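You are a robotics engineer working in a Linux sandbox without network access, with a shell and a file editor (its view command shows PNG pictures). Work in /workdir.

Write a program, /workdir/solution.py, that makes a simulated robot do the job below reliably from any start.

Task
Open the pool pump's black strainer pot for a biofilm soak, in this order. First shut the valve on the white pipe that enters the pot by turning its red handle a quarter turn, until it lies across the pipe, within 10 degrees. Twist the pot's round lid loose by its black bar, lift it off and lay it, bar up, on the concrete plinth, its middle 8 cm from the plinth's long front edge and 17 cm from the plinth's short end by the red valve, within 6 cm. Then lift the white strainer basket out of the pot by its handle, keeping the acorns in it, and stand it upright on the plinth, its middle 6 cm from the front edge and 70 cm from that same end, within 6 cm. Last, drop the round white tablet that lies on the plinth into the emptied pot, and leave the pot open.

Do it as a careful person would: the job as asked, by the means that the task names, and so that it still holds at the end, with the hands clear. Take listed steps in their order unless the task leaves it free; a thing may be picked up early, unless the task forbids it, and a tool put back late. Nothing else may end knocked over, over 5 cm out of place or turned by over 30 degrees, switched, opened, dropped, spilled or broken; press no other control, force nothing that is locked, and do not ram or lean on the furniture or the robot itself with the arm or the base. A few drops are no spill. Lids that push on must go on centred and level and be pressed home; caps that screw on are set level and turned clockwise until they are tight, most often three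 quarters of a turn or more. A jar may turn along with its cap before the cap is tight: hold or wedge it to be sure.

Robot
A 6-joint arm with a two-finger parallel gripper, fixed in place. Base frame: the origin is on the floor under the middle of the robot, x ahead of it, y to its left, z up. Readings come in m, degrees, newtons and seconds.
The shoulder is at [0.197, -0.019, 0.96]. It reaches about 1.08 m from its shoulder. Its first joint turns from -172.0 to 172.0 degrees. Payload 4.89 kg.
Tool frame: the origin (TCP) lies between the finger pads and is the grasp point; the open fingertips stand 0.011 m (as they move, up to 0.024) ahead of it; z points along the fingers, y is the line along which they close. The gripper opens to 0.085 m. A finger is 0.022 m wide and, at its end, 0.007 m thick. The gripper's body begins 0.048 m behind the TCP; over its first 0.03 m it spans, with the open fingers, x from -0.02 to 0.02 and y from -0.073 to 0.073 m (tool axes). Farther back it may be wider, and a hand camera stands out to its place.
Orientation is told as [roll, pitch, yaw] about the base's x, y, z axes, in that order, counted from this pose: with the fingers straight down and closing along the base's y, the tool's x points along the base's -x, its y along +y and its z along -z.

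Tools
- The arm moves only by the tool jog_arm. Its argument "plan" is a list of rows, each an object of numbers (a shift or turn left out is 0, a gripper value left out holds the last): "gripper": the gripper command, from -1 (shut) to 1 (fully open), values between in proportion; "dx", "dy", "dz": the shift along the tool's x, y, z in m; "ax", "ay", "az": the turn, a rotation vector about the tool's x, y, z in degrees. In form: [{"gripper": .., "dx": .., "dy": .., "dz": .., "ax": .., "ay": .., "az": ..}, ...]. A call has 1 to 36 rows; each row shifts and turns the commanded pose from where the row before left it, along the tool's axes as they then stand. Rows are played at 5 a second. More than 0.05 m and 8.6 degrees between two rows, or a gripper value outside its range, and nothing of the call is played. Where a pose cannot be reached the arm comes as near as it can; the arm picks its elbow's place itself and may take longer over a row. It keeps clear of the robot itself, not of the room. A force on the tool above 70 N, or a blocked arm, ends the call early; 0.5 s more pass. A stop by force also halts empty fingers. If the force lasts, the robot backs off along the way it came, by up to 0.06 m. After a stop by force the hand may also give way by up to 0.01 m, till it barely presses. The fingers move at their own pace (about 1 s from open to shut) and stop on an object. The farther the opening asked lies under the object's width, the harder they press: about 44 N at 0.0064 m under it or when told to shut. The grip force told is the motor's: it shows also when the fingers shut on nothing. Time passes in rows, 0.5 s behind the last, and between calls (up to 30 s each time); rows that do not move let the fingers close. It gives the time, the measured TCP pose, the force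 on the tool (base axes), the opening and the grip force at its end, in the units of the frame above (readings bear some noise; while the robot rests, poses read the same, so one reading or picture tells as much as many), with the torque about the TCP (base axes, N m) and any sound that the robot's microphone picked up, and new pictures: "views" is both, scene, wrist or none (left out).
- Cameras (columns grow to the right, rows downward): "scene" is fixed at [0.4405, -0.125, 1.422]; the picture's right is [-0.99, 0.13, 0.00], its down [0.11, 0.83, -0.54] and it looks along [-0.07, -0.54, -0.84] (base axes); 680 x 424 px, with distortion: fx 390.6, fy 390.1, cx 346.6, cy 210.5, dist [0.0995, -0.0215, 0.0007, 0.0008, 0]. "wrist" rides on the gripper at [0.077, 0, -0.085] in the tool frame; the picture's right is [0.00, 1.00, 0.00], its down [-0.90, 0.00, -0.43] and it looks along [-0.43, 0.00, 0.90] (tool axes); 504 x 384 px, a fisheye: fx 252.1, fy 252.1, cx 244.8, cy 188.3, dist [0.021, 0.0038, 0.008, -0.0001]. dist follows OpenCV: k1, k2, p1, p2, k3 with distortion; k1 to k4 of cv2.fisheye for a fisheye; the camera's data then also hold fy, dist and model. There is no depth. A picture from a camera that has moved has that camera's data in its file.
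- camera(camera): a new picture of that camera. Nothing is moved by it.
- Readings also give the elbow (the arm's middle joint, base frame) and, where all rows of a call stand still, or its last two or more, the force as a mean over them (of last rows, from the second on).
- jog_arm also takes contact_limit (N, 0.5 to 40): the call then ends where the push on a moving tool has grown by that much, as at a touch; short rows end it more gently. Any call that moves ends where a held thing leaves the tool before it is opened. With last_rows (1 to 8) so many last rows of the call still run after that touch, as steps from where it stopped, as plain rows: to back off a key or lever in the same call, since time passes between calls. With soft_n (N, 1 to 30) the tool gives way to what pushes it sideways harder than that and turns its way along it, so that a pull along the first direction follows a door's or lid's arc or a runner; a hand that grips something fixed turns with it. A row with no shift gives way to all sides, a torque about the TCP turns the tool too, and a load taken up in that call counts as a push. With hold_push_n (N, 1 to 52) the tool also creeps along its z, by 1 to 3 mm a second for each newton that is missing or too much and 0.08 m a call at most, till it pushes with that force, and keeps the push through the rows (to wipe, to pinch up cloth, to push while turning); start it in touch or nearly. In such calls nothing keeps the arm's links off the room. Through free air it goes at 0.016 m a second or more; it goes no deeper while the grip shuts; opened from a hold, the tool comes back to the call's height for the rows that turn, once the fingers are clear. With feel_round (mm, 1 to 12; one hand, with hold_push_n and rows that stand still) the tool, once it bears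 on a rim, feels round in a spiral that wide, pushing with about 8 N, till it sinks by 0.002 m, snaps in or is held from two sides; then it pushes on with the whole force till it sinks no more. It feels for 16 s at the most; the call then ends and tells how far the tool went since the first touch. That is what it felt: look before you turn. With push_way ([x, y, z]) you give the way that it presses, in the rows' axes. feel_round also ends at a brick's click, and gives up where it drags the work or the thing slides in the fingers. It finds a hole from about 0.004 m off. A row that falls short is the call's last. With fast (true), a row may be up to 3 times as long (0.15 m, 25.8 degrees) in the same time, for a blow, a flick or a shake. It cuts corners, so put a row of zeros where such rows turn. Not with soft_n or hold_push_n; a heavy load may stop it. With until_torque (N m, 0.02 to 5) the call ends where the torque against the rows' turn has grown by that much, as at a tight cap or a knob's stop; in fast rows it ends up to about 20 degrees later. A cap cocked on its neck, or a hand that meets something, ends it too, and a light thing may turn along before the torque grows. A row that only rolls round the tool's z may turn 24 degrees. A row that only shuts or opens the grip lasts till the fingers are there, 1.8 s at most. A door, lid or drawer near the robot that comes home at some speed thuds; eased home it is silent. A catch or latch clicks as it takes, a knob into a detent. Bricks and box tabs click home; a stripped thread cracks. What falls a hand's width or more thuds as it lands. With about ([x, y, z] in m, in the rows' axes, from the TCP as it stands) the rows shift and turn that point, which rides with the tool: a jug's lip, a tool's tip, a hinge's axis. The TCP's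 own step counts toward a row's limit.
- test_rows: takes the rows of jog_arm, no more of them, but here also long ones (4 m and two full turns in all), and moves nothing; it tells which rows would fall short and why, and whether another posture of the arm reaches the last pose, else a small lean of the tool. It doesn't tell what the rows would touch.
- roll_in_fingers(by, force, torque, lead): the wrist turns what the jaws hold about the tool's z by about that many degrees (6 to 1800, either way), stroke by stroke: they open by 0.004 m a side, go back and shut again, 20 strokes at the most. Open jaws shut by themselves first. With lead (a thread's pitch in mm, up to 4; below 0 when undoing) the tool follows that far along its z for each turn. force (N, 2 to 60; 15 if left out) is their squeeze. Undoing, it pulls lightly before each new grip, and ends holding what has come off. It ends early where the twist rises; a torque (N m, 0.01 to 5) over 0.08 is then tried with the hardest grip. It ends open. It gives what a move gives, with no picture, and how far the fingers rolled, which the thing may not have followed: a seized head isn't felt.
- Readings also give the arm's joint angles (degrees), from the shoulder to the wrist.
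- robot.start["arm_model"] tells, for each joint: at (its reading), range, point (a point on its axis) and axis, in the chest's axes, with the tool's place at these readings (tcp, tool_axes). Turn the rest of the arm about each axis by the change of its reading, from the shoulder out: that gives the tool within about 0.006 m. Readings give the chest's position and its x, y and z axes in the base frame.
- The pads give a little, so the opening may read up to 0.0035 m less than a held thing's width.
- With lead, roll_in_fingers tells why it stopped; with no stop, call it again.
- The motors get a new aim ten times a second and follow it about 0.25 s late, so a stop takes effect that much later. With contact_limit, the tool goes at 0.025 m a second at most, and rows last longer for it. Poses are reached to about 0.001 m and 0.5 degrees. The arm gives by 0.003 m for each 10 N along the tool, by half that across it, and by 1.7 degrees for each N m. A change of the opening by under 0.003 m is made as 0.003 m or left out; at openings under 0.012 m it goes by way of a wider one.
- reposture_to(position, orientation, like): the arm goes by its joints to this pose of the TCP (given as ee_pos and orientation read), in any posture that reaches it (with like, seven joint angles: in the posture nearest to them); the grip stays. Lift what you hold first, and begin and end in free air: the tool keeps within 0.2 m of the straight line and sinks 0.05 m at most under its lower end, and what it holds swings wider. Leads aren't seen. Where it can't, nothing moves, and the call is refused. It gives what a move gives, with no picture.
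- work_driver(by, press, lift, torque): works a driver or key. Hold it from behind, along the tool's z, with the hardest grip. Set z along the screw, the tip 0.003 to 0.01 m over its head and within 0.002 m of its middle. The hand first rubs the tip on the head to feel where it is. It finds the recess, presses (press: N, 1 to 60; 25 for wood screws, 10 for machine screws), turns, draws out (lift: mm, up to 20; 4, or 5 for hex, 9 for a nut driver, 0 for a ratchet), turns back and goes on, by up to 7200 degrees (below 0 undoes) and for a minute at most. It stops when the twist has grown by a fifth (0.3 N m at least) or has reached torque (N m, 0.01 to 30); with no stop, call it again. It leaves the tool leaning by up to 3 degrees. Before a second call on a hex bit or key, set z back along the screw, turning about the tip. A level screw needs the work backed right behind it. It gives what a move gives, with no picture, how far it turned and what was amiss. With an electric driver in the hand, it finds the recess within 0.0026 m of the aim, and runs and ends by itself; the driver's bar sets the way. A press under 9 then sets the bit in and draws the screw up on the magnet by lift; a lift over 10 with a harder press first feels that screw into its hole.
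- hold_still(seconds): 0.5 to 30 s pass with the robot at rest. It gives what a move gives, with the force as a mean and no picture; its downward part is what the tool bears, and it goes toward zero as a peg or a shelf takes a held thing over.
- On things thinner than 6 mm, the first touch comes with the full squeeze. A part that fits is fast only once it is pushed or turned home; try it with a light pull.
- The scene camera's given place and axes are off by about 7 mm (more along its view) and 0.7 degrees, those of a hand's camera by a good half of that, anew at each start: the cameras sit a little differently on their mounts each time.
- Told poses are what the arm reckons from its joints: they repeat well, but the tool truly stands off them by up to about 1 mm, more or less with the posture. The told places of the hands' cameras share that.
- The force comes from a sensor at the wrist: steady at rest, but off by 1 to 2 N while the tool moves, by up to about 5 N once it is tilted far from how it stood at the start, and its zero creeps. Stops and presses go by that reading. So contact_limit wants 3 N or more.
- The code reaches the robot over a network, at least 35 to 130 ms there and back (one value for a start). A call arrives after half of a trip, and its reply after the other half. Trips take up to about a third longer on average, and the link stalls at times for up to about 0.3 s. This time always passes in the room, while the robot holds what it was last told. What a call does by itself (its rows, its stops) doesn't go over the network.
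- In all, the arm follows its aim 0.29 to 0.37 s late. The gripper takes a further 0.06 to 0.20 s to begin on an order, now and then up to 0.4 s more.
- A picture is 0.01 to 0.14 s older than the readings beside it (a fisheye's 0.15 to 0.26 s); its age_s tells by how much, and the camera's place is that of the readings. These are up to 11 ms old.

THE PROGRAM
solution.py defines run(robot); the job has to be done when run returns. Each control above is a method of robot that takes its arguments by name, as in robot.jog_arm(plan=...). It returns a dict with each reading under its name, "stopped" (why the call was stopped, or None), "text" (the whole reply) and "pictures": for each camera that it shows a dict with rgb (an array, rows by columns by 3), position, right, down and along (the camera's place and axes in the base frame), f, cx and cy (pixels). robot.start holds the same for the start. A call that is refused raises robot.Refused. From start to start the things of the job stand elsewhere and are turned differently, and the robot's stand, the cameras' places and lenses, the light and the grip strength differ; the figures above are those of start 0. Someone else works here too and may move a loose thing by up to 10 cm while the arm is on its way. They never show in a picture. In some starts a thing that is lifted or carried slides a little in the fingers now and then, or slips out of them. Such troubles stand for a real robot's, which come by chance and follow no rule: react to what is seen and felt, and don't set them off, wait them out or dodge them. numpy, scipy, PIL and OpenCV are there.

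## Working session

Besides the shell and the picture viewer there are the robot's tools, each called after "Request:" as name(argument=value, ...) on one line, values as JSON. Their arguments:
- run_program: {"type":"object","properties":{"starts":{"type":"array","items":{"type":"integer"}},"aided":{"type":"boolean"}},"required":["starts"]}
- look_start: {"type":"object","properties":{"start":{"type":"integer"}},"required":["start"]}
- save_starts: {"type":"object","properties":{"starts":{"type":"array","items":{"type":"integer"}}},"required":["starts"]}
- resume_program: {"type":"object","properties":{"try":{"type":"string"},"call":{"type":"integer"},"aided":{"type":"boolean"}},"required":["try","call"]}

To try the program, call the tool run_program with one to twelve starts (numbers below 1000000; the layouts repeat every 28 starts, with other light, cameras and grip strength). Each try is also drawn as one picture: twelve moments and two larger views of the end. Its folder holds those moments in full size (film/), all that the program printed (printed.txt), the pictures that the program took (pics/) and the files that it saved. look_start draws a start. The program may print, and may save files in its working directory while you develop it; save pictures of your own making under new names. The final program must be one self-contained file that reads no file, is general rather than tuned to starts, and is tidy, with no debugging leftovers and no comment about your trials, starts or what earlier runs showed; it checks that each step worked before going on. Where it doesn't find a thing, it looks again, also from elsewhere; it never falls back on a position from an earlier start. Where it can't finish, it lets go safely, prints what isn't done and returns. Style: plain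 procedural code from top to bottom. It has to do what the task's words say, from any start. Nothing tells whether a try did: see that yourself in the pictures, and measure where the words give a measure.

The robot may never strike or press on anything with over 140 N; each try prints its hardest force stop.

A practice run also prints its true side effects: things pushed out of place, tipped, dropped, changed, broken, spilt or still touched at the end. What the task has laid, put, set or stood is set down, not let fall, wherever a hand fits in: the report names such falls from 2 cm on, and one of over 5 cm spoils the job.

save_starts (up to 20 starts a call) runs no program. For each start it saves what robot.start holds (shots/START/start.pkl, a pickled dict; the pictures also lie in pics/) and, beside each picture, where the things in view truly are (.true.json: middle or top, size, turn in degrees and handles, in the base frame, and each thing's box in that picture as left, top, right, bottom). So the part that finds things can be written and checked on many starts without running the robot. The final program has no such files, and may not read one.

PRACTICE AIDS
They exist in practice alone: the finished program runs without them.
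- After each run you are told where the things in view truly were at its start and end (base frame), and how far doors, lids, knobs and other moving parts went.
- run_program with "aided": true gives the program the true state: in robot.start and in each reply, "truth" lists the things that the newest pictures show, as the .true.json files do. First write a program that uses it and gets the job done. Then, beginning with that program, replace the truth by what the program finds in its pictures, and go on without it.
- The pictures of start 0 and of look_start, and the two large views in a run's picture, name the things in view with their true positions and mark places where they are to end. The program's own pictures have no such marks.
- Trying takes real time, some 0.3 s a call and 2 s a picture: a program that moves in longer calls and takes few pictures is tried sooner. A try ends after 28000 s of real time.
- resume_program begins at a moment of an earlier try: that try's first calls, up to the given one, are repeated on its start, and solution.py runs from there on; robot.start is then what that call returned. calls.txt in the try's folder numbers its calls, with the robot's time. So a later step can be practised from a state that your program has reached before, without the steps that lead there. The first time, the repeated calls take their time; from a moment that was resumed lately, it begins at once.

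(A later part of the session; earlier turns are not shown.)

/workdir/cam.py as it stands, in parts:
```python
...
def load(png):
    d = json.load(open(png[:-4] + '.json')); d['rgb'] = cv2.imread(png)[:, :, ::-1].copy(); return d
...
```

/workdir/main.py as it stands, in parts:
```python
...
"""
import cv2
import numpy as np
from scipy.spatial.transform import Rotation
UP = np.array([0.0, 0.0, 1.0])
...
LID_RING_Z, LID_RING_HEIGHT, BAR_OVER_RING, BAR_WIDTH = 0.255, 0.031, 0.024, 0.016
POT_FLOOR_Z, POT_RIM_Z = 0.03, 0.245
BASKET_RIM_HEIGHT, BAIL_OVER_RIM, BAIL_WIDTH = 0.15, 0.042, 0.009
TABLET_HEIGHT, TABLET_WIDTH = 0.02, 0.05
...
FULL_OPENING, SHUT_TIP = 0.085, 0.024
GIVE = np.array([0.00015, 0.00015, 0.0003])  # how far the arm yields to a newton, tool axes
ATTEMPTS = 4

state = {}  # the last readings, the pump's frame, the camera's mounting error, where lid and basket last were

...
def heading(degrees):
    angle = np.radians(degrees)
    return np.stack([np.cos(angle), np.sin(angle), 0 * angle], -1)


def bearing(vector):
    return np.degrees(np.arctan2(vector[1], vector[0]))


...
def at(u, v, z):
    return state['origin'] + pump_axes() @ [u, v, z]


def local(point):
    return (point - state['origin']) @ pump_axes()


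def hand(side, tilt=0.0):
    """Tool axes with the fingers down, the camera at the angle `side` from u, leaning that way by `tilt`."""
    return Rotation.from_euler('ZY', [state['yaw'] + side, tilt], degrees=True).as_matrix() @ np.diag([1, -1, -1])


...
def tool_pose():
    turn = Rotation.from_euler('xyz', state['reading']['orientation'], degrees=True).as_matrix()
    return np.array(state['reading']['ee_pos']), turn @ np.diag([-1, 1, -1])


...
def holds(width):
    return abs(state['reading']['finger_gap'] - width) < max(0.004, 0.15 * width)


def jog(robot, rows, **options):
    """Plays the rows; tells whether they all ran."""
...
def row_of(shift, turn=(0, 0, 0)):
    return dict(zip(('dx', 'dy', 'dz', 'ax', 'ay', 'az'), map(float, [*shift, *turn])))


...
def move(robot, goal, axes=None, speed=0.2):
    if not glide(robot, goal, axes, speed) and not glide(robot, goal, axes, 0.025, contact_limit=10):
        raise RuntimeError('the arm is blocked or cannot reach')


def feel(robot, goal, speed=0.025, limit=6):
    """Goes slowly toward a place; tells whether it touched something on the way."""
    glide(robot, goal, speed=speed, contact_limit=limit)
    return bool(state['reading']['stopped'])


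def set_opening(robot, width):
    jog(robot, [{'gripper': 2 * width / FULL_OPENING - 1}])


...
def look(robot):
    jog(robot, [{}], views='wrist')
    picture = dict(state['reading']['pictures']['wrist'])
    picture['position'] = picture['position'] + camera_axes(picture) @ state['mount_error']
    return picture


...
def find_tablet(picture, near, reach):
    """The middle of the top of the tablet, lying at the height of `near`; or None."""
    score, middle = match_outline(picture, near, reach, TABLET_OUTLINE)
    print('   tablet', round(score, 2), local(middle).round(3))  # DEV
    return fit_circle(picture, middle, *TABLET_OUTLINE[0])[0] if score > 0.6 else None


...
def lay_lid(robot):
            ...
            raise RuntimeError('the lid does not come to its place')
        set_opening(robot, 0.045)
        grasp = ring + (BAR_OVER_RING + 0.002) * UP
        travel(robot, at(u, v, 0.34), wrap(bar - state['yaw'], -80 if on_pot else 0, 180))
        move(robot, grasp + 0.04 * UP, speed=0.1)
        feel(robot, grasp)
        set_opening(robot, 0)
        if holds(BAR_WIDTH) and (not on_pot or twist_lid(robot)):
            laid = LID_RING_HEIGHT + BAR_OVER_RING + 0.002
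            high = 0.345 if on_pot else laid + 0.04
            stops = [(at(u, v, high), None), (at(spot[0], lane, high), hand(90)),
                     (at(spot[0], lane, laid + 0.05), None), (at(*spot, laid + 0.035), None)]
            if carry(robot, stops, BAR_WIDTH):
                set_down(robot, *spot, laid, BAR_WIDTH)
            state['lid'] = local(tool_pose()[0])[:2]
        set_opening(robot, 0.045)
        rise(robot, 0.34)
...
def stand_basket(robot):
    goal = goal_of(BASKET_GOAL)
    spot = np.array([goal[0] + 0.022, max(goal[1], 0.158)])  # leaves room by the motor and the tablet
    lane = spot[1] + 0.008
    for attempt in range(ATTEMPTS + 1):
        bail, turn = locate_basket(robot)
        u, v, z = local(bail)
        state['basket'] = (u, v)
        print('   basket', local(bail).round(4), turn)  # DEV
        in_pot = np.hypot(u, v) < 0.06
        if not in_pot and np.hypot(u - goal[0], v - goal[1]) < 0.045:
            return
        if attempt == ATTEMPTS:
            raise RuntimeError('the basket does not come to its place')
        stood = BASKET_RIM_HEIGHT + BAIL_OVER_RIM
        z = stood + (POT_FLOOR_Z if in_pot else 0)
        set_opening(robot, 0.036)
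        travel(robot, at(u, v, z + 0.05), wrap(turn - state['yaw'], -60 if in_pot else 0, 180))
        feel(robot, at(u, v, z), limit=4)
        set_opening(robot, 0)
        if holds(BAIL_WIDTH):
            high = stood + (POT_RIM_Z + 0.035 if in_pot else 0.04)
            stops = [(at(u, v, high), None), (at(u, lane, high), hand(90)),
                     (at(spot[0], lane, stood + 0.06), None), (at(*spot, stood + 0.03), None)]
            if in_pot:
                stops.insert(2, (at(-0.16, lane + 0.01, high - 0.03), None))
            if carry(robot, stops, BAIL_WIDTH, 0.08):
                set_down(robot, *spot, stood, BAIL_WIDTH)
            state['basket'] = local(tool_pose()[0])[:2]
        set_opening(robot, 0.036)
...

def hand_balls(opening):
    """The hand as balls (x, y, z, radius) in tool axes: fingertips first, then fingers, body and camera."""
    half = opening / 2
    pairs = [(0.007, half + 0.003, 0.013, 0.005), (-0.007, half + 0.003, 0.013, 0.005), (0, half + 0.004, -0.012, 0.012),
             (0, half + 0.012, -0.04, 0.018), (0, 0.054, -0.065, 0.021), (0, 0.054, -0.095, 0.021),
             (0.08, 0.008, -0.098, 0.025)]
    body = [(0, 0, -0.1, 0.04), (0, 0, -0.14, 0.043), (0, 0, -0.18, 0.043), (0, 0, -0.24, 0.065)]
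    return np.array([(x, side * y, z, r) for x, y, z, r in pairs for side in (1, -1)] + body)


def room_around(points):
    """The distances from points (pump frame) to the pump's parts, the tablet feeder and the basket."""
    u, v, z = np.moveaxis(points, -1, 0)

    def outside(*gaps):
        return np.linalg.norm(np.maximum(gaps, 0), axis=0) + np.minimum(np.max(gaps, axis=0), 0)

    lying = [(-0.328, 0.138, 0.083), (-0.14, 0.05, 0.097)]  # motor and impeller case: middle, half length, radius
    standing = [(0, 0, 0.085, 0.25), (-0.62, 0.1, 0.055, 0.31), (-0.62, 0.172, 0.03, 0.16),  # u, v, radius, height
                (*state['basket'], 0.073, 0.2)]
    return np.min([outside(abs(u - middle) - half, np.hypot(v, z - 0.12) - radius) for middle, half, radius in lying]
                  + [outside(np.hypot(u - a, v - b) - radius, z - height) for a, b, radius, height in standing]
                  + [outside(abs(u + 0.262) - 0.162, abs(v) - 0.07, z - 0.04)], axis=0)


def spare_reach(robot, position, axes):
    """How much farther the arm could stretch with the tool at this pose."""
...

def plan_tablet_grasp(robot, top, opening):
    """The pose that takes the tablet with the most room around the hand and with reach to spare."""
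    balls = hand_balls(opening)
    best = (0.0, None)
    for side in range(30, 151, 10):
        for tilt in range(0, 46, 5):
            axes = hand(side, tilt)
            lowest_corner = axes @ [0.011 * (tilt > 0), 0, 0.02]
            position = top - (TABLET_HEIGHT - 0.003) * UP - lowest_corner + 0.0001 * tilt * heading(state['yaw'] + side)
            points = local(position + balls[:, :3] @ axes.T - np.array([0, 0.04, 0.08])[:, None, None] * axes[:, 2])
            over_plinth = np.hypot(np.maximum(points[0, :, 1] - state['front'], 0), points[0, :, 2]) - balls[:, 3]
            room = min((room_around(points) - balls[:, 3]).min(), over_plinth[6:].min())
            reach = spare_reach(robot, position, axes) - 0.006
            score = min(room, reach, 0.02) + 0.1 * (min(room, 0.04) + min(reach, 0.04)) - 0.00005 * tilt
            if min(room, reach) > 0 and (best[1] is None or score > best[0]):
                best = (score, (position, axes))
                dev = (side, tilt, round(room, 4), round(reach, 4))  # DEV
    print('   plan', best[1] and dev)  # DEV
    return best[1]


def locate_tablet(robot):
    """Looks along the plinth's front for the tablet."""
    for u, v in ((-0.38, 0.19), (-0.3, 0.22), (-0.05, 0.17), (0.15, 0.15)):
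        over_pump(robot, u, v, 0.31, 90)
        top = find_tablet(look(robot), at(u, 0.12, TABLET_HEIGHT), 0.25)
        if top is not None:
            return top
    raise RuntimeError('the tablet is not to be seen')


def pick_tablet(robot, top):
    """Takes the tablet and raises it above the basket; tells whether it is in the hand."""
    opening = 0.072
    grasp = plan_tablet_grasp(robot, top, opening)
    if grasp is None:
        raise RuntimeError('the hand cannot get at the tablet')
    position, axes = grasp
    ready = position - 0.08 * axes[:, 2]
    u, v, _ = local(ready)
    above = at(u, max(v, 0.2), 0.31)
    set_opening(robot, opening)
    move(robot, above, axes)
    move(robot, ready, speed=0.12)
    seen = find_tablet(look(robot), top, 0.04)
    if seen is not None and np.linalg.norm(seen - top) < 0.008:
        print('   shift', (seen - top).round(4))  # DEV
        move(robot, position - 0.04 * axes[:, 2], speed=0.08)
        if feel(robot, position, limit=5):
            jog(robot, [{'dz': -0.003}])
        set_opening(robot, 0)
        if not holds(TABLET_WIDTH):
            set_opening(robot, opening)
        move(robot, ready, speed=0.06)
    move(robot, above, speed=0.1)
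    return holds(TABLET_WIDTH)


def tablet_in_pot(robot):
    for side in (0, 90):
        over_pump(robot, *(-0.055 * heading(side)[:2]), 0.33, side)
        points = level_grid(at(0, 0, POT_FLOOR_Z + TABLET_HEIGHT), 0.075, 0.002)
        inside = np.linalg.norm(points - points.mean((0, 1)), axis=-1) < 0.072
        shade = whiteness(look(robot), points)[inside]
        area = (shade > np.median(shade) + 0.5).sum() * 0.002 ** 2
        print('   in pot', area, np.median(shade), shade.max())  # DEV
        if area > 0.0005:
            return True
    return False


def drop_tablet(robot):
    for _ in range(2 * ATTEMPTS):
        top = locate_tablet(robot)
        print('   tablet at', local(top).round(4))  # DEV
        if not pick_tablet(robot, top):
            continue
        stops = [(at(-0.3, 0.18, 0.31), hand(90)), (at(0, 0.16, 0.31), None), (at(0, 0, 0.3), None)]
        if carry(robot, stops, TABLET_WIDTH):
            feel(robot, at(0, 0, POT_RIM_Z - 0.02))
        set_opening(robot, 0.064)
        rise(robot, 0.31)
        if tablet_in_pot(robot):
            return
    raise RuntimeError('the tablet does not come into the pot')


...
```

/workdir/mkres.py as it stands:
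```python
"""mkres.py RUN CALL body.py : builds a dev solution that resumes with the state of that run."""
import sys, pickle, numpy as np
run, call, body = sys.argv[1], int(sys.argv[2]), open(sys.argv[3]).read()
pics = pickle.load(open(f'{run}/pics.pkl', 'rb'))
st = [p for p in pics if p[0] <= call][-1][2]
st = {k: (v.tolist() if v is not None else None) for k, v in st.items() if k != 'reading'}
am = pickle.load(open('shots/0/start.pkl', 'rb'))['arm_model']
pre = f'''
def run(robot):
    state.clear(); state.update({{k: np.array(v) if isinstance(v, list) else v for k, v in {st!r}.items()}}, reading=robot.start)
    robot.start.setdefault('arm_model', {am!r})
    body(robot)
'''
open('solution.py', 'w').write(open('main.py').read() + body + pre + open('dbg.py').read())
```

View /workdir/v/a.png

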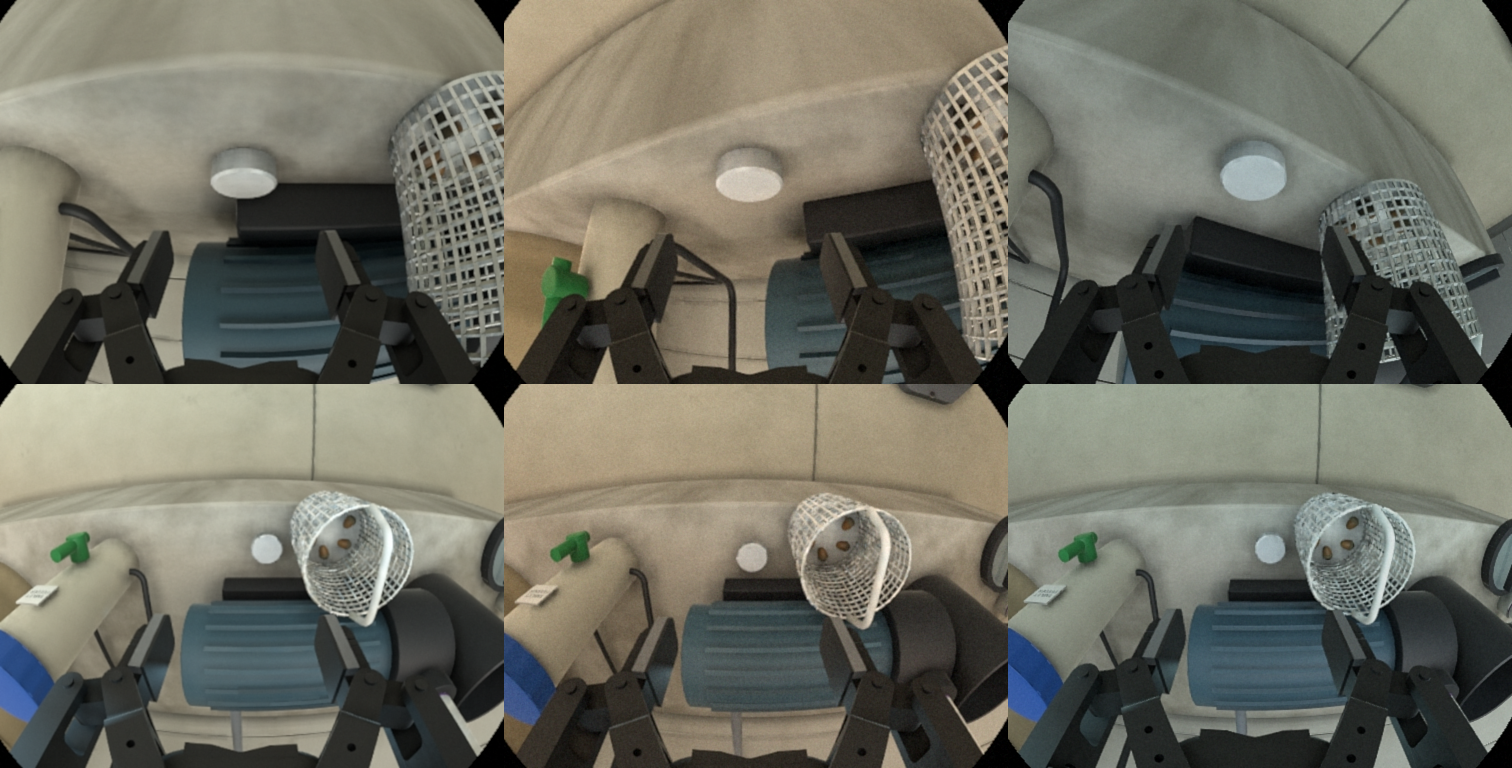

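```bash
cd /workdir && python3 - <<'EOF'
s = open('main.py').read()
def between(a, b, new):
    global s
    i, j = s.index(a), s.index(b)
    s = s[:i] + new + s[j:]
between("def hand_balls(opening):", "def room_around", '''def tip_depth(opening):
    """How far the fingertips stand ahead of the grasp point; they draw back as they open."""
    return SHUT_TIP - 0.013 * (opening / FULL_OPENING) ** 2.5


def hand_balls(opening):
    """The hand as balls (x, y, z, radius) in tool axes: the fingers first, then knuckles, camera and body."""
    half, tip = opening / 2, tip_depth(opening)
    finger = [(0.0065, half + 0.0035, tip - 0.004, 0.005), (0.006, half + 0.004, tip - 0.018, 0.006),
              (0.006, half + 0.006, tip - 0.032, 0.008), (0.01, half + 0.008, tip - 0.047, 0.011),
              (0.004, half + 0.02, tip - 0.053, 0.012), (0.004, 0.054, -0.065, 0.016), (0.004, 0.054, -0.085, 0.016)]
    camera = [(0.08, side * 0.008, -0.098, 0.025) for side in (1, -1)]
    body = [(0, 0, -0.1, 0.04), (0, 0, -0.14, 0.043), (0, 0, -0.18, 0.043), (0, 0, -0.24, 0.065)]
    return np.array([(a * x, b * y, z, r) for x, y, z, r in finger for a in (1, -1) for b in (1, -1)] + camera + body)


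''')
between("def plan_tablet_grasp(", "def locate_tablet", '''def plan_pose(robot, spots, opening, spins=(0,)):
    """Plans to bring the fingers' lowest end to the first spot and on to the others.

    Gives (margin, place, axes) for the pose with the most room around the hand and reach to spare.
    """
    balls = hand_balls(opening)
    plans = []
    for side, tilt, spin in itertools.product(range(20, 181, 10), range(0, 51, 5), spins):
        axes = hand(side, tilt) @ Rotation.from_euler('z', spin, degrees=True).as_matrix()
        lowest = axes @ [*(-np.array([0.011, 0.007]) * np.sign(axes[2, :2].round(3))), tip_depth(opening)]
        places = [spot - lowest for spot in spots]
        way = places + [places[0] - back * axes[:, 2] for back in (0.02, 0.04, 0.08)]
        points = local(np.array(way)[:, None] + balls[:, :3] @ axes.T)
        over_plinth = np.hypot(np.maximum(points[..., 1] - state['front'], 0), points[..., 2]) - balls[:, 3]
        room = min((room_around(points) - balls[:, 3]).min(), over_plinth[:, 12:].min())
        reach = min(spare_reach(robot, place, axes) for place in places) - 0.002
        score = min(room, reach, 0.02) + 0.1 * (min(room, 0.04) + min(reach, 0.04)) - 0.00005 * (tilt + abs(spin))
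        plans.append((score, min(room, reach), places[0], axes))
        dev.append((side, tilt, spin, round(float(room), 4), round(float(reach), 4)))  # DEV
    print('   plan', opening, dev[-len(plans):][np.argmax([p[0] for p in plans])])  # DEV
    return max(plans, key=lambda plan: plan[0])[1:]


''')
s = s.replace("import cv2\n", "import itertools\n\nimport cv2\n", 1).replace("ATTEMPTS = 4\n", "ATTEMPTS = 4\ndev = []  # DEV\n")
open('main.py','w').write(s)
EOF
cat > t4.py <<'EOF'
import main as M, pickle, numpy as np, types, io, contextlib, sys
from multiprocessing import Pool
d=pickle.load(open('shots/0/start.pkl','rb')); R=types.SimpleNamespace(start=d)
def cell(a):
    pot,u,v=a
    M.state.update(origin=np.r_[pot,0.42],yaw=45.,front=0.2,end=0.43,basket=np.array([-0.245,0.158]))
    top=M.at(u,v,0.02)
    if M.room_around(np.array([u,v,0.01]))<0.022: return '   --   '
    with contextlib.redirect_stdout(io.StringIO()):
        g=M.plan_pose(R,[top-0.017*M.UP],0.066)[0]
        s=M.plan_pose(R,[top],0,(-60,-30,0,30,60))[0] if g<0.006 else None
    return f'{g*1000:4.0f}' + (f'/{s*1000:<3.0f}' if s is not None else '    ')
us=np.arange(-0.53,-0.31,0.02); vs=np.arange(0.175,0.03,-0.02)
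with Pool(8) as p:
  for pot in ([0.417,-0.743],[0.453,-0.707],[0.382,-0.707]):
    print(pot); print('     '+''.join(f'{u:8.2f}' for u in us))
    res=p.map(cell,[(pot,u,v) for v in vs for u in us])
    for i,v in enumerate(vs): print(f'{v:5.3f} '+''.join(res[i*len(us):(i+1)*len(us)]))
EOF
nproc; time OMP_NUM_THREADS=1 python3 t4.py
```

```text
2
[0.417, -0.743]
        -0.53   -0.51   -0.49   -0.47   -0.45   -0.43   -0.41   -0.39   -0.37   -0.35   -0.33   -0.31
0.175  -40/-24 -25/-10 -11/4     2/17   16      20      26      20      13       1/21    --      --   
0.155  -50/-35 -37/-21 -23/-8   -9/6     5/16   16      17      11       6/28   -9/19    --      --   
0.135  -62/-47 -48/-33 -34/-19 -20/-5   -7/5     4/20    6/22    5/27   -3/27  -11/16    --      --   
0.115  -73/-59 -60/-45 -46/-31 -32/-17 -19/-5   -8/6    -3/15   -2/15   -7/16  -17/13  -26/-0    --   
0.095  -84/-70 -71/-56 -57/-43 -44/-29 -31/-17 -20/-7  -11/5   -11/6   -12/4   -18/1   -29/-2    --   
0.075  -96/-81 -82/-68 -69/-55 -56/-41 -43/-31   --      --      --      --      --      --      --   
0.055 -108/-94 -95/-81 -81/-68 -68/-54 -56/-41   --      --      --      --      --      --      --   
0.035 -120/-106-107/-93 -94/-80 -81/-67 -70/-54   --      --      --      --      --      --      --   
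[0.453, -0.707]
        -0.53   -0.51   -0.49   -0.47   -0.45   -0.43   -0.41   -0.39   -0.37   -0.35   -0.33   -0.31
0.175   -4/11   10      21      31      35      35      35      29      20      13       --      --   
0.155  -15/-0   -1/13   12      23      31      30      25      21      11       4/20    --      --   
0.135  -27/-12 -13/2     0/15   14      23      22      23      19      11      -4/21    --      --   
0.115  -38/-23 -25/-10 -12/3     1/14   12      16      19      13       3/22   -6/20  -20/8     --   
0.095  -50/-35 -37/-22 -24/-9  -11/2    -4/13    3/12    7       4/11   -0/15  -10/15  -19/4     --   
0.075  -62/-48 -49/-35 -36/-21 -24/-10 -13/1     --      --      --      --      --      --      --   
0.055  -74/-60 -61/-47 -49/-35 -36/-23 -25/-11   --      --      --      --      --      --      --   
0.035  -87/-72 -74/-60 -61/-48 -49/-35 -38/-25   --      --      --      --      --      --      --   
[0.382, -0.707]
        -0.53   -0.51   -0.49   -0.47   -0.45   -0.43   -0.41   -0.39   -0.37   -0.35   -0.33   -0.31
0.175  -13/2     2/17   16      28      33      35      31      29      19      12       --      --   
0.155  -23/-8   -9/6     6/20   19      28      30      28      21      10       4/20    --      --   
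0.135  -34/-19 -19/-5   -6/9     8      19      23      23      15       5/27   -6/21    --      --   
0.115  -44/-29 -31/-16 -17/-2   -3/12    8      16      13      12       1/28   -9/19  -20/5     --   
0.095  -55/-41 -42/-26 -28/-13 -14/-1   -5/11   -0/11    6/10    2/11   -1/13  -10/15  -22/4     --   
0.075  -67/-52 -53/-37 -39/-24 -26/-12 -15/-2    --      --      --      --      --      --      --   
0.055  -78/-64 -64/-51 -51/-37 -37/-23 -26/-13   --      --      --      --      --      --      --   
0.035  -90/-75 -76/-62 -62/-49 -49/-35 -38/-25   --      --      --      --      --      --      --   
real	0m38.193s
user	1m5.444s
sys	0m0.370s
```

```bash
cd /workdir && cat > b1.py <<'EOF'

def body(robot):
    top = locate_tablet(robot)
    clear = at(state['basket'][0] - 0.175, 0.15, TABLET_HEIGHT)
    margin, place, axes = plan_pose(robot, [top, clear], 0, (-60, -30, 0, 30, 60))
    ready = place - 0.08 * axes[:, 2]
    u, v, _ = local(ready)
    above = at(u, max(v, 0.2), 0.31)
    set_opening(robot, 0)
    move(robot, above, axes)
    move(robot, ready, speed=0.12)
    jog(robot, [{}], views='both')
    move(robot, place - 0.02 * axes[:, 2], speed=0.08)
    move(robot, place + 0.008 * UP, speed=0.04)
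    print(feel(robot, place - 0.006 * UP, 0.01, 4), tool_pose()[0] - place)
    jog(robot, [{}], views='both')
    jog(robot, [row_of(-0.0015 * UP @ axes), {}, {}])
    for k in range(4):
        jog(robot, [row_of((clear - top) / 20 @ axes)] * 5, views='wrist')
    move(robot, tool_pose()[0] + 0.01 * UP, speed=0.05)
    move(robot, tool_pose()[0] - 0.07 * axes[:, 2], speed=0.05)
    look(robot)
EOF
python3 mkres.py runs/010_start11 90 b1.py
```

```text
(no output)
```

Request:
resume_program(try="runs/010_start11", call=90, aided=true)

```text
start 11: the program ran to its end; ended at 193 s after 18 calls; force stops 0; side effects: none; picture: runs/011_start11/film.png
truly, at the start (base frame, m): suction valve middle [0.61, -0.549, 0.648], turned to 0.0 degrees (shut -90.0, open 0.0); strainer lid middle [0.452, -0.707, 0.673], turned 45.0 degrees; pump plinth middle [0.146, -1.136, 0.21], turned 45.0 degrees; strainer basket middle [0.452, -0.707, 0.549], turned 45.0 degrees; pump plinth top [0.131, -0.838, 0.42], turned 45.0 degrees; pool tablet middle [0.088, -0.927, 0.43], turned -90.0 degrees
truly, at the end (base frame, m): suction valve middle [0.611, -0.568, 0.648], turned to -88.5 degrees (shut -90.0, open 0.0); strainer lid middle [0.534, -0.438, 0.446], turned 135.0 degrees; pump plinth middle [0.146, -1.136, 0.21], turned 45.0 degrees; strainer basket middle [0.164, -0.771, 0.519], turned 135.0 degrees; pump plinth top [0.131, -0.838, 0.42], turned 45.0 degrees; pool tablet middle [0.046, -0.903, 0.43], turned -89.0 degrees; strainer pot top [0.452, -0.707, 0.45], turned 45.0 degrees; feed valve middle [-0.107, -1.024, 0.526], turned to 0.0 degrees (shut 0.0, open 90.0); acorn middle [0.131, -0.783, 0.432], turned -146.0 degrees; acorn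 middle [0.158, -0.805, 0.432], turned -86.0 degrees; acorn middle [0.137, -0.748, 0.432], turned 155.0 degrees; acorn middle [0.188, -0.8, 0.432], turned -25.0 degrees; acorn middle [0.177, -0.736, 0.432], turned 95.0 degrees; acorn middle [0.201, -0.765, 0.432], turned 35.0 degrees
truly, parts that move: suction valve turns from -90 (shut) to 0 (open) degrees: 0 at the start, -88.5 to 0 on the way, -88.5 at the end; feed valve turns from 0 (shut) to 90 (open) degrees: 0 at the start, 0 to 0 on the way, 0 at the end
   tablet 0.89 [-0.347  0.127  0.02 ]
   plan 0 (110, 50, -30, 0.006, 0.0075)
True [-0.00019239 -0.00057796 -0.00160561]
```

```bash
cd /workdir && cut -c1-260 runs/011_start11/calls_log.txt | sed "s/truth.*('basket'/truth ('basket'/"; cat > pv.py <<'EOF'
"""pv.py RUN first last [cols] : montage of the program's pictures"""
import pickle, sys, numpy as np, cv2
P=pickle.load(open(f'{sys.argv[1]}/pics.pkl','rb')); a,b=int(sys.argv[2]),int(sys.argv[3]); cols=int(sys.argv[4]) if len(sys.argv)>4 else 3
out=[]
for p in P:
    if a<=p[0]<=b:
        for k,q in p[3].items():
            im=cv2.resize(q['rgb'][...,::-1].copy(),(504,384)); cv2.putText(im,f'{p[0]} {p[1][-28:]}',(4,14),0,0.5,(0,255,255),1); out.append(im)
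out+= [np.zeros_like(out[0])]*(-len(out)%cols)
cv2.imwrite('v/a.png',np.vstack([np.hstack(out[i:i+cols]) for i in range(0,len(out),cols)]))
EOF
python3 pv.py runs/011_start11 0 20
```

```text
1 165.7 locate_tablet>over_pump>travel>move>glide 1 [-0.3807  0.1897  0.3102] [-0.2, 0.2, -45.3] F [0.0, 0.0, -0.4] T [0.0, -0.02, 0.02] gap 0.0716 0.0 el 52.9 -54.6  
2 166.6 body>locate_tablet>look 1 [-0.3805  0.1896  0.31  ] [-0.2, 0.2, -45.3] F [0.2, -0.1, -0.5] T [0.01, 0.02, 0.02] gap 0.0716 0.1 el 52.9 -54.6  
      truth ('basket', [-0.249, 0.159, 0.099], 135.0, 0), ('tablet', [-0.347, 0.127, 0.01], -89.0, 0)]
3 168.8 body>set_opening 1 [-0.3805  0.1896  0.3101] [-0.2, 0.2, -45.3] F [0.2, -0.1, -0.2] T [0.02, 0.01, 0.01] gap 0.0 31.2 el 52.9 -54.6  
4 171.5 body>move>glide 10 [-0.3719  0.2004  0.3103] [-30.9, -41.7, 17.2] F [1.9, -1.7, 3.0] T [0.3, 0.36, -0.03] gap 0.0 31.4 el 71.1 -118.1  
5 174.0 body>move>glide 9 [-0.3715  0.194   0.0969] [-30.9, -41.7, 17.2] F [2.3, -1.8, 3.1] T [0.32, 0.43, -0.04] gap 0.0 31.5 el 55.0 -117.4  
6 174.9 _run_code>body 1 [-0.3715  0.194   0.0968] [-30.9, -41.7, 17.2] F [2.3, -1.9, 3.1] T [0.32, 0.43, -0.03] gap 0.0 31.0 el 55.1 -117.3  
      truth ('basket', [-0.249, 0.159, 0.099], 135.0, 0), ('tablet', [-0.347, 0.127, 0.01], -89.0, 0)]
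7 176.4 body>move>glide 4 [-0.3561  0.1501  0.0578] [-30.8, -41.7, 17.2] F [2.4, -1.7, 3.3] T [0.3, 0.44, -0.04] gap 0.0 31.4 el 44.9 -112.1  
8 177.5 body>move>glide 2 [-0.351   0.1372  0.0537] [-30.9, -41.6, 17.2] F [2.1, -1.3, 2.9] T [0.25, 0.37, -0.07] gap 0.0 31.3 el 42.6 -110.4  
9 179.8 body>feel>glide 8 [-0.3515  0.1362  0.0438] [-30.9, -41.7, 17.2] F [2.0, -1.7, 4.0] T [0.31, 0.44, -0.04] gap 0.0 31.6 el 40.4 -110.3  stopped in row 8: the force on the tool changed by as much as was asked; the commanded pose now lies on the row's lin
10 180.7 _run_code>body 1 [-0.3514  0.1361  0.0439] [-30.9, -41.7, 17.2] F [2.4, -1.6, 3.4] T [0.31, 0.44, -0.05] gap 0.0 31.1 el 40.5 -110.3  
      truth ('basket', [-0.249, 0.159, 0.099], 135.0, 0), ('tablet', [-0.348, 0.126, 0.01], -89.0, 0)]
11 182.0 _run_code>body 3 [-0.3513  0.1362  0.0438] [-31.2, -41.7, 17.4] F [2.9, -3.2, 7.1] T [0.27, 0.41, -0.05] gap 0.0 31.5 el 40.5 -110.4  
12 183.7 _run_code>body 5 [-0.3702  0.1409  0.0439] [-31.1, -41.8, 17.4] F [4.5, -0.8, 6.8] T [0.28, 0.34, -0.08] gap 0.0 31.4 el 35.9 -111.9  
      truth ('basket', [-0.249, 0.159, 0.099], 135.0, 0), ('tablet', [-0.367, 0.131, 0.01], -89.0, 0)]
13 185.4 _run_code>body 5 [-0.39    0.1465  0.0439] [-31.1, -41.8, 17.4] F [4.4, -1.1, 7.2] T [0.31, 0.39, -0.05] gap 0.0 31.1 el 30.6 -113.3  
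      truth ('basket', [-0.249, 0.159, 0.099], 135.0, 0), ('tablet', [-0.387, 0.137, 0.01], -89.0, 0)]
14 187.1 _run_code>body 5 [-0.4088  0.1513  0.0436] [-31.1, -41.9, 17.4] F [4.5, -0.5, 7.8] T [0.29, 0.35, -0.06] gap 0.0 31.5 el 24.0 -114.7  
      truth ('basket', [-0.249, 0.159, 0.099], 135.0, 0), ('tablet', [-0.406, 0.141, 0.01], -89.0, 0)]
15 188.8 _run_code>body 5 [-0.4296  0.157   0.0439] [-31.1, -41.8, 17.4] F [3.5, -0.4, 7.5] T [0.33, 0.36, -0.01] gap 0.0 31.5 el 13.5 -116.2  
      truth ('basket', [-0.249, 0.159, 0.099], 135.0, 0), ('tablet', [-0.426, 0.148, 0.01], -89.0, 0)]
16 189.8 body>move>glide 2 [-0.4294  0.1575  0.051 ] [-30.9, -41.7, 17.1] F [2.6, -2.1, 3.2] T [0.34, 0.45, -0.02] gap 0.0 31.3 el 17.8 -116.0  
17 191.9 body>move>glide 7 [-0.4486  0.2089  0.0962] [-30.9, -41.7, 17.1] F [2.9, -1.7, 3.0] T [0.29, 0.44, -0.08] gap 0.0 31.6 el 35.8 -121.9  
18 192.8 body>look 1 [-0.4484  0.2087  0.096 ] [-30.9, -41.7, 17.2] F [2.7, -1.5, 2.9] T [0.27, 0.43, -0.09] gap 0.0 31.5 el 35.7 -121.9  
      truth ('basket', [-0.249, 0.159, 0.099], 135.0, 0), ('tablet', [-0.425, 0.148, 0.01], -89.0, 0)]
```

View /workdir/v/a.png

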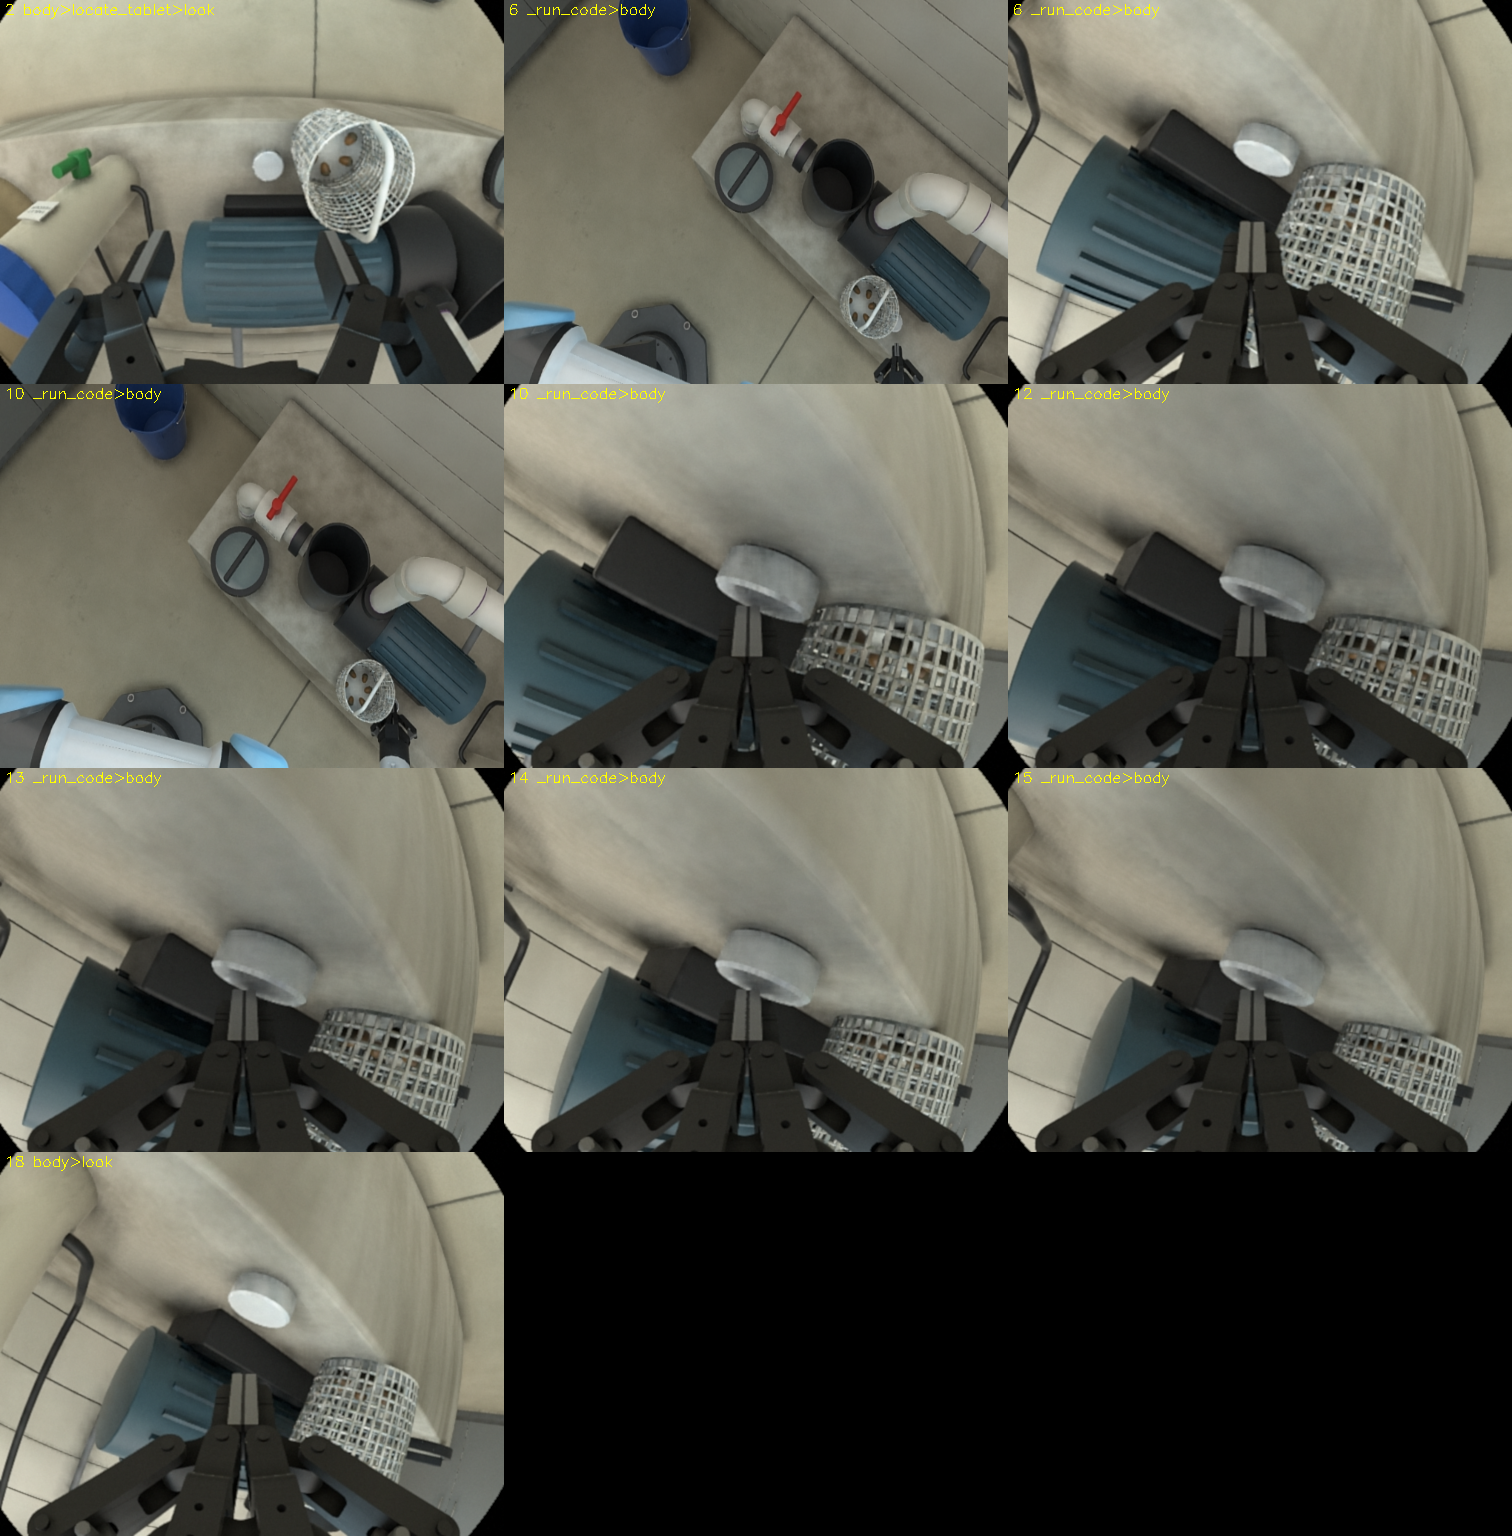

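```bash
cd /workdir && python3 - <<'EOF'
s = open('main.py').read()
def between(a, b, new):
    global s
    i, j = s.index(a), s.index(b)
    s = s[:i] + new + s[j:]
def rep(a, b):
    global s
    assert s.count(a) == 1, (s.count(a), a)
    s = s.replace(a, b)
between("def plan_pose(", "def locate_tablet", '''def plan_path(robot, spots, opening, spins=(0,)):
    """Plans to take the fingers' lowest end through some spots, with the hand in one attitude.

    Gives (margin, places, axes) for the attitude with the most room around the hand and reach to spare.
    """
    balls = hand_balls(opening)
    plans = []
    for side, tilt, spin in itertools.product(range(20, 181, 10), range(0, 51, 5), spins):
        axes = hand(side, tilt) @ Rotation.from_euler('z', spin, degrees=True).as_matrix()
        places = spots - axes @ [*(-np.array([0.011, 0.007]) * np.sign(axes[2, :2].round(3))), tip_depth(opening)]
        points = local(np.linspace(places[:-1], places[1:], 5).reshape(-1, 1, 3) + balls[:, :3] @ axes.T)
        over_plinth = np.hypot(np.maximum(points[..., 1] - state['front'], 0), points[..., 2]) - balls[:, 3]
        room = min((room_around(points) - balls[:, 3]).min(), over_plinth[:, 12:].min())
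        reach = min(spare_reach(robot, place, axes) for place in places)
        score = min(room, reach, 0.02) + 0.1 * (min(room, 0.04) + min(reach, 0.04)) - 0.00005 * (tilt + abs(spin))
        plans.append((score, min(room, reach), places, axes))
        dev.append((side, tilt, spin, round(float(room), 4), round(float(reach), 4)))  # DEV
    print('   plan', opening, dev[-len(plans):][np.argmax([p[0] for p in plans])])  # DEV
    return max(plans, key=lambda plan: plan[0])[1:]


def way_down(spot):
    """Three spots from above the basket's height down to a spot; a thing lost on this way falls on the plinth."""
    return [at(local(spot)[0], state['front'] - 0.05, z) for z in (0.28, 0.08)] + [spot]


''')
between("def pick_tablet(", "def tablet_in_pot", '''def approach_tablet(robot, top, places, axes, opening):
    """Comes down to the second of the planned places; tells whether the tablet still lies where it was seen."""
    set_opening(robot, opening)
    move(robot, places[0], axes)
    move(robot, places[1], speed=0.12)
    seen = find_tablet(look(robot), top, 0.04)
    if seen is not None: print('   shift', (seen - top).round(4))  # DEV
    return seen is not None and np.linalg.norm(seen - top) < 0.006


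def slide_tablet(robot, top):
    """Slides the tablet toward open space, pressing the shut fingertips on its top."""
    way = at(state['basket'][0] - 0.175, state['front'] - 0.045, TABLET_HEIGHT) - top
    way *= min(1, 0.04 / np.linalg.norm(way))
    for off_centre in (0, 0.007, 0.013):
        spot = top + off_centre * heading(bearing(-top))
        spots = way_down(spot) + [spot + way] + way_down(spot + way)[1::-1]
        margin, places, axes = plan_path(robot, spots, 0, (-60, -30, 0, 30, 60))
        if margin > 0.002:
            break
    if margin < -0.005:
        raise RuntimeError('the hand cannot get at the tablet')
    if not approach_tablet(robot, top, places, axes, 0):
        move(robot, places[0], speed=0.12)
        return
    move(robot, places[2] + 0.012 * UP, speed=0.05)
    if feel(robot, places[2] - 0.008 * UP, 0.01, 4):
        jog(robot, [row_of(-0.0015 * UP @ axes), {}] + [row_of(way / 10 @ axes)] * 10)
    for place in (tool_pose()[0] + 0.012 * UP, *places[-2:]):
        move(robot, place, speed=0.1)


def pick_tablet(robot, top):
    """Takes the tablet and raises it, or first slides it to where it can be taken; tells whether it is held."""
    opening = TABLET_WIDTH + 0.018
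    spot = top - (TABLET_HEIGHT - 0.003) * UP + 0.003 * heading(bearing(-top))
    margin, places, axes = plan_path(robot, way_down(spot), opening)
    if margin < 0.004:
        slide_tablet(robot, top)
        return False
    if approach_tablet(robot, top, places, axes, opening):
        move(robot, places[1] + 0.6 * (places[2] - places[1]), speed=0.08)
        if not feel(robot, places[2], limit=5) or tool_pose()[0][2] < places[2][2] + 0.004:
            set_opening(robot, 0)
        if not holds(TABLET_WIDTH):
            set_opening(robot, opening)
        move(robot, places[1], speed=0.06)
    move(robot, places[0], speed=0.1)
    return holds(TABLET_WIDTH)


''')
rep("stops = [(at(-0.3, 0.18, 0.31), hand(90)), (at(0, 0.16, 0.31), None), (at(0, 0, 0.3), None)]",
    "stops = [(at(-0.3, 0.15, 0.3), hand(90)), (at(0, 0.15, 0.3), None), (at(0, 0, 0.3), None)]")
rep("    for _ in range(2 * ATTEMPTS):\n        top", "    for _ in range(3 * ATTEMPTS):\n        top")
rep("        stood = BASKET_RIM_HEIGHT + BAIL_OVER_RIM\n", "        stood = BASKET_RIM_HEIGHT + BAIL_OVER_RIM - 0.005\n")
rep("(POT_RIM_Z + 0.035 if in_pot", "(POT_RIM_Z + 0.04 if in_pot")
rep("goal[0] + 0.022", "goal[0] + 0.028")
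rep("laid = LID_RING_HEIGHT + BAR_OVER_RING + 0.002", "laid = LID_RING_HEIGHT + BAR_OVER_RING - 0.002")
open('main.py','w').write(s)
EOF
cat > b2.py <<'EOF'

def body(robot):
    drop_tablet(robot)
EOF
python3 mkres.py runs/008_start0 100 b2.py; sed -i "s/    body(robot)/    state['basket'] = (-0.258, 0.158); body(robot)/" solution.py
```

```text
(no output)
```

Request:
resume_program(try="runs/008_start0", call=100, aided=true)

```text
start 0: the program crashed; ended at 442 s after 132 calls; force stops 0; side effects: none; picture: runs/012_start0/film.png
truly, at the start (base frame, m): suction valve middle [0.575, -0.585, 0.648], turned to 0.0 degrees (shut -90.0, open 0.0); strainer lid middle [0.417, -0.743, 0.673], turned 45.0 degrees; pump plinth middle [0.11, -1.171, 0.21], turned 45.0 degrees; strainer basket middle [0.417, -0.743, 0.549], turned 45.0 degrees; pump plinth top [0.095, -0.873, 0.42], turned 45.0 degrees; pool tablet middle [-0.004, -0.955, 0.43], turned -59.0 degrees
truly, at the end (base frame, m): suction valve middle [0.576, -0.603, 0.648], turned to -86.6 degrees (shut -90.0, open 0.0); strainer lid middle [0.497, -0.475, 0.446], turned 135.0 degrees; pump plinth middle [0.11, -1.171, 0.21], turned 45.0 degrees; strainer basket middle [0.123, -0.812, 0.519], turned 134.0 degrees; pump plinth top [0.095, -0.873, 0.42], turned 45.0 degrees; pool tablet middle [0.002, -0.987, 0.43], turned -55.0 degrees; feeder cap middle [-0.092, -1.11, 0.707], turned 45.0 degrees; feed valve middle [-0.143, -1.06, 0.526], turned to 0.0 degrees (shut 0.0, open 90.0); acorn middle [0.09, -0.824, 0.432], turned -146.0 degrees; acorn middle [0.116, -0.846, 0.432], turned -86.0 degrees; acorn middle [0.146, -0.841, 0.432], turned -26.0 degrees; acorn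 middle [0.096, -0.789, 0.432], turned 154.0 degrees; acorn middle [0.16, -0.806, 0.432], turned 34.0 degrees; acorn middle [0.136, -0.777, 0.432], turned 94.0 degrees
truly, parts that move: suction valve turns from -90 (shut) to 0 (open) degrees: 0 at the start, -86.6 to 0 on the way, -86.6 at the end; feed valve turns from 0 (shut) to 90 (open) degrees: 0 at the start, 0 to 0 on the way, 0 at the end
 plan 0.068 (50, 40, 0, -0.0027, -0.0205)
   plan 0 (50, 45, 0, -0.0004, -0.0077)
   plan 0 (50, 40, 0, 0.0028, -0.0022)
   plan 0 (60, 45, -60, 0.0163, 0.0026)
   tablet 0.85 [-0.467  0.119  0.02 ]
   shift [0.0001 0.0002 0.    ]
   tablet 0.86 [-0.466  0.118  0.02 ]
   tablet at [-0.4663  0.1193  0.02  ]
   plan 0.068 (50, 40, 0, -0.0031, -0.0202)
   plan 0 (50, 45, 0, -0.0008, -0.0073)
   plan 0 (50, 40, 0, 0.0025, -0.0018)
   plan 0 (60, 45, -60, 0.016, 0.003)
   tablet 0.85 [-0.466  0.119  0.02 ]
   shift [-0.0001 -0.0003  0.    ]
   tablet 0.86 [-0.466  0.118  0.02 ]
   tablet at [-0.4664  0.119   0.02  ]
   plan 0.068 (50, 40, 0, -0.0032, -0.0205)
   plan 0 (50, 45, 0, -0.0009, -0.0076)
   plan 0 (50, 40, 0, 0.0024, -0.0021)
   plan 0 (60, 45, -60, 0.0162, 0.0027)
   tablet 0.85 [-0.466  0.119  0.02 ]
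   shift [0.     0.0002 0.    ]
   tablet 0.87 [-0.466  0.118  0.02 ]
   tablet at [-0.4664  0.1191  0.02  ]
   plan 0.068 (50, 40, 0, -0.0032, -0.0204)
   plan 0 (50, 45, 0, -0.0009, -0.0075)
   plan 0 (50, 40, 0, 0.0024, -0.002)
   plan 0 (60, 45, -60, 0.0161, 0.0028)
   tablet 0.85 [-0.466  0.119  0.02 ]
   shift [0.     0.0002 0.    ]
   tablet 0.86 [-0.468  0.12   0.02 ]
   tablet at [-0.4667  0.1195  0.02  ]
   plan 0.068 (50, 40, 0, -0.0027, -0.0204)
   plan 0 (50, 45, 0, -0.0003, -0.0075)
   plan 0 (50, 40, 0, 0.0027, -0.002)
   plan 0 (60, 45, -60, 0.0162, 0.0028)
   tablet 0.85 [-0.467  0.12   0.02 ]
   shift [0.0005 0.     0.    ]
   tablet 0.86 [-0.468  0.12   0.02 ]
   tablet at [-0.4663  0.1194  0.02  ]
   plan 0.068 (50, 40, 0, -0.0031, -0.0201)
   plan 0 (50, 45, 0, -0.0007, -0.0073)
   plan 0 (50, 40, 0, 0.0024, -0.0018)
   plan 0 (60, 45, -60, 0.016, 0.003)
   tablet 0.85 [-0.466  0.119  0.02 ]
   shift [ 0.0001 -0.0002  0.    ]
Traceback (most recent call last):
  File "solution.py", line 825, in run
    try: _run(spy)
         ~~~~^^^^^
  File "solution.py", line 796, in run
    state['basket'] = (-0.258, 0.158); body(robot)
                                       ~~~~^^^^^^^
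  File "solution.py", line 791, in body
    drop_tablet(robot)
    ~~~~~~~~~~~^^^^^^^
  File "solution.py", line 744, in drop_tablet
    raise RuntimeError('the tablet does not come into the pot')
RuntimeError: the tablet does not come into the pot
```

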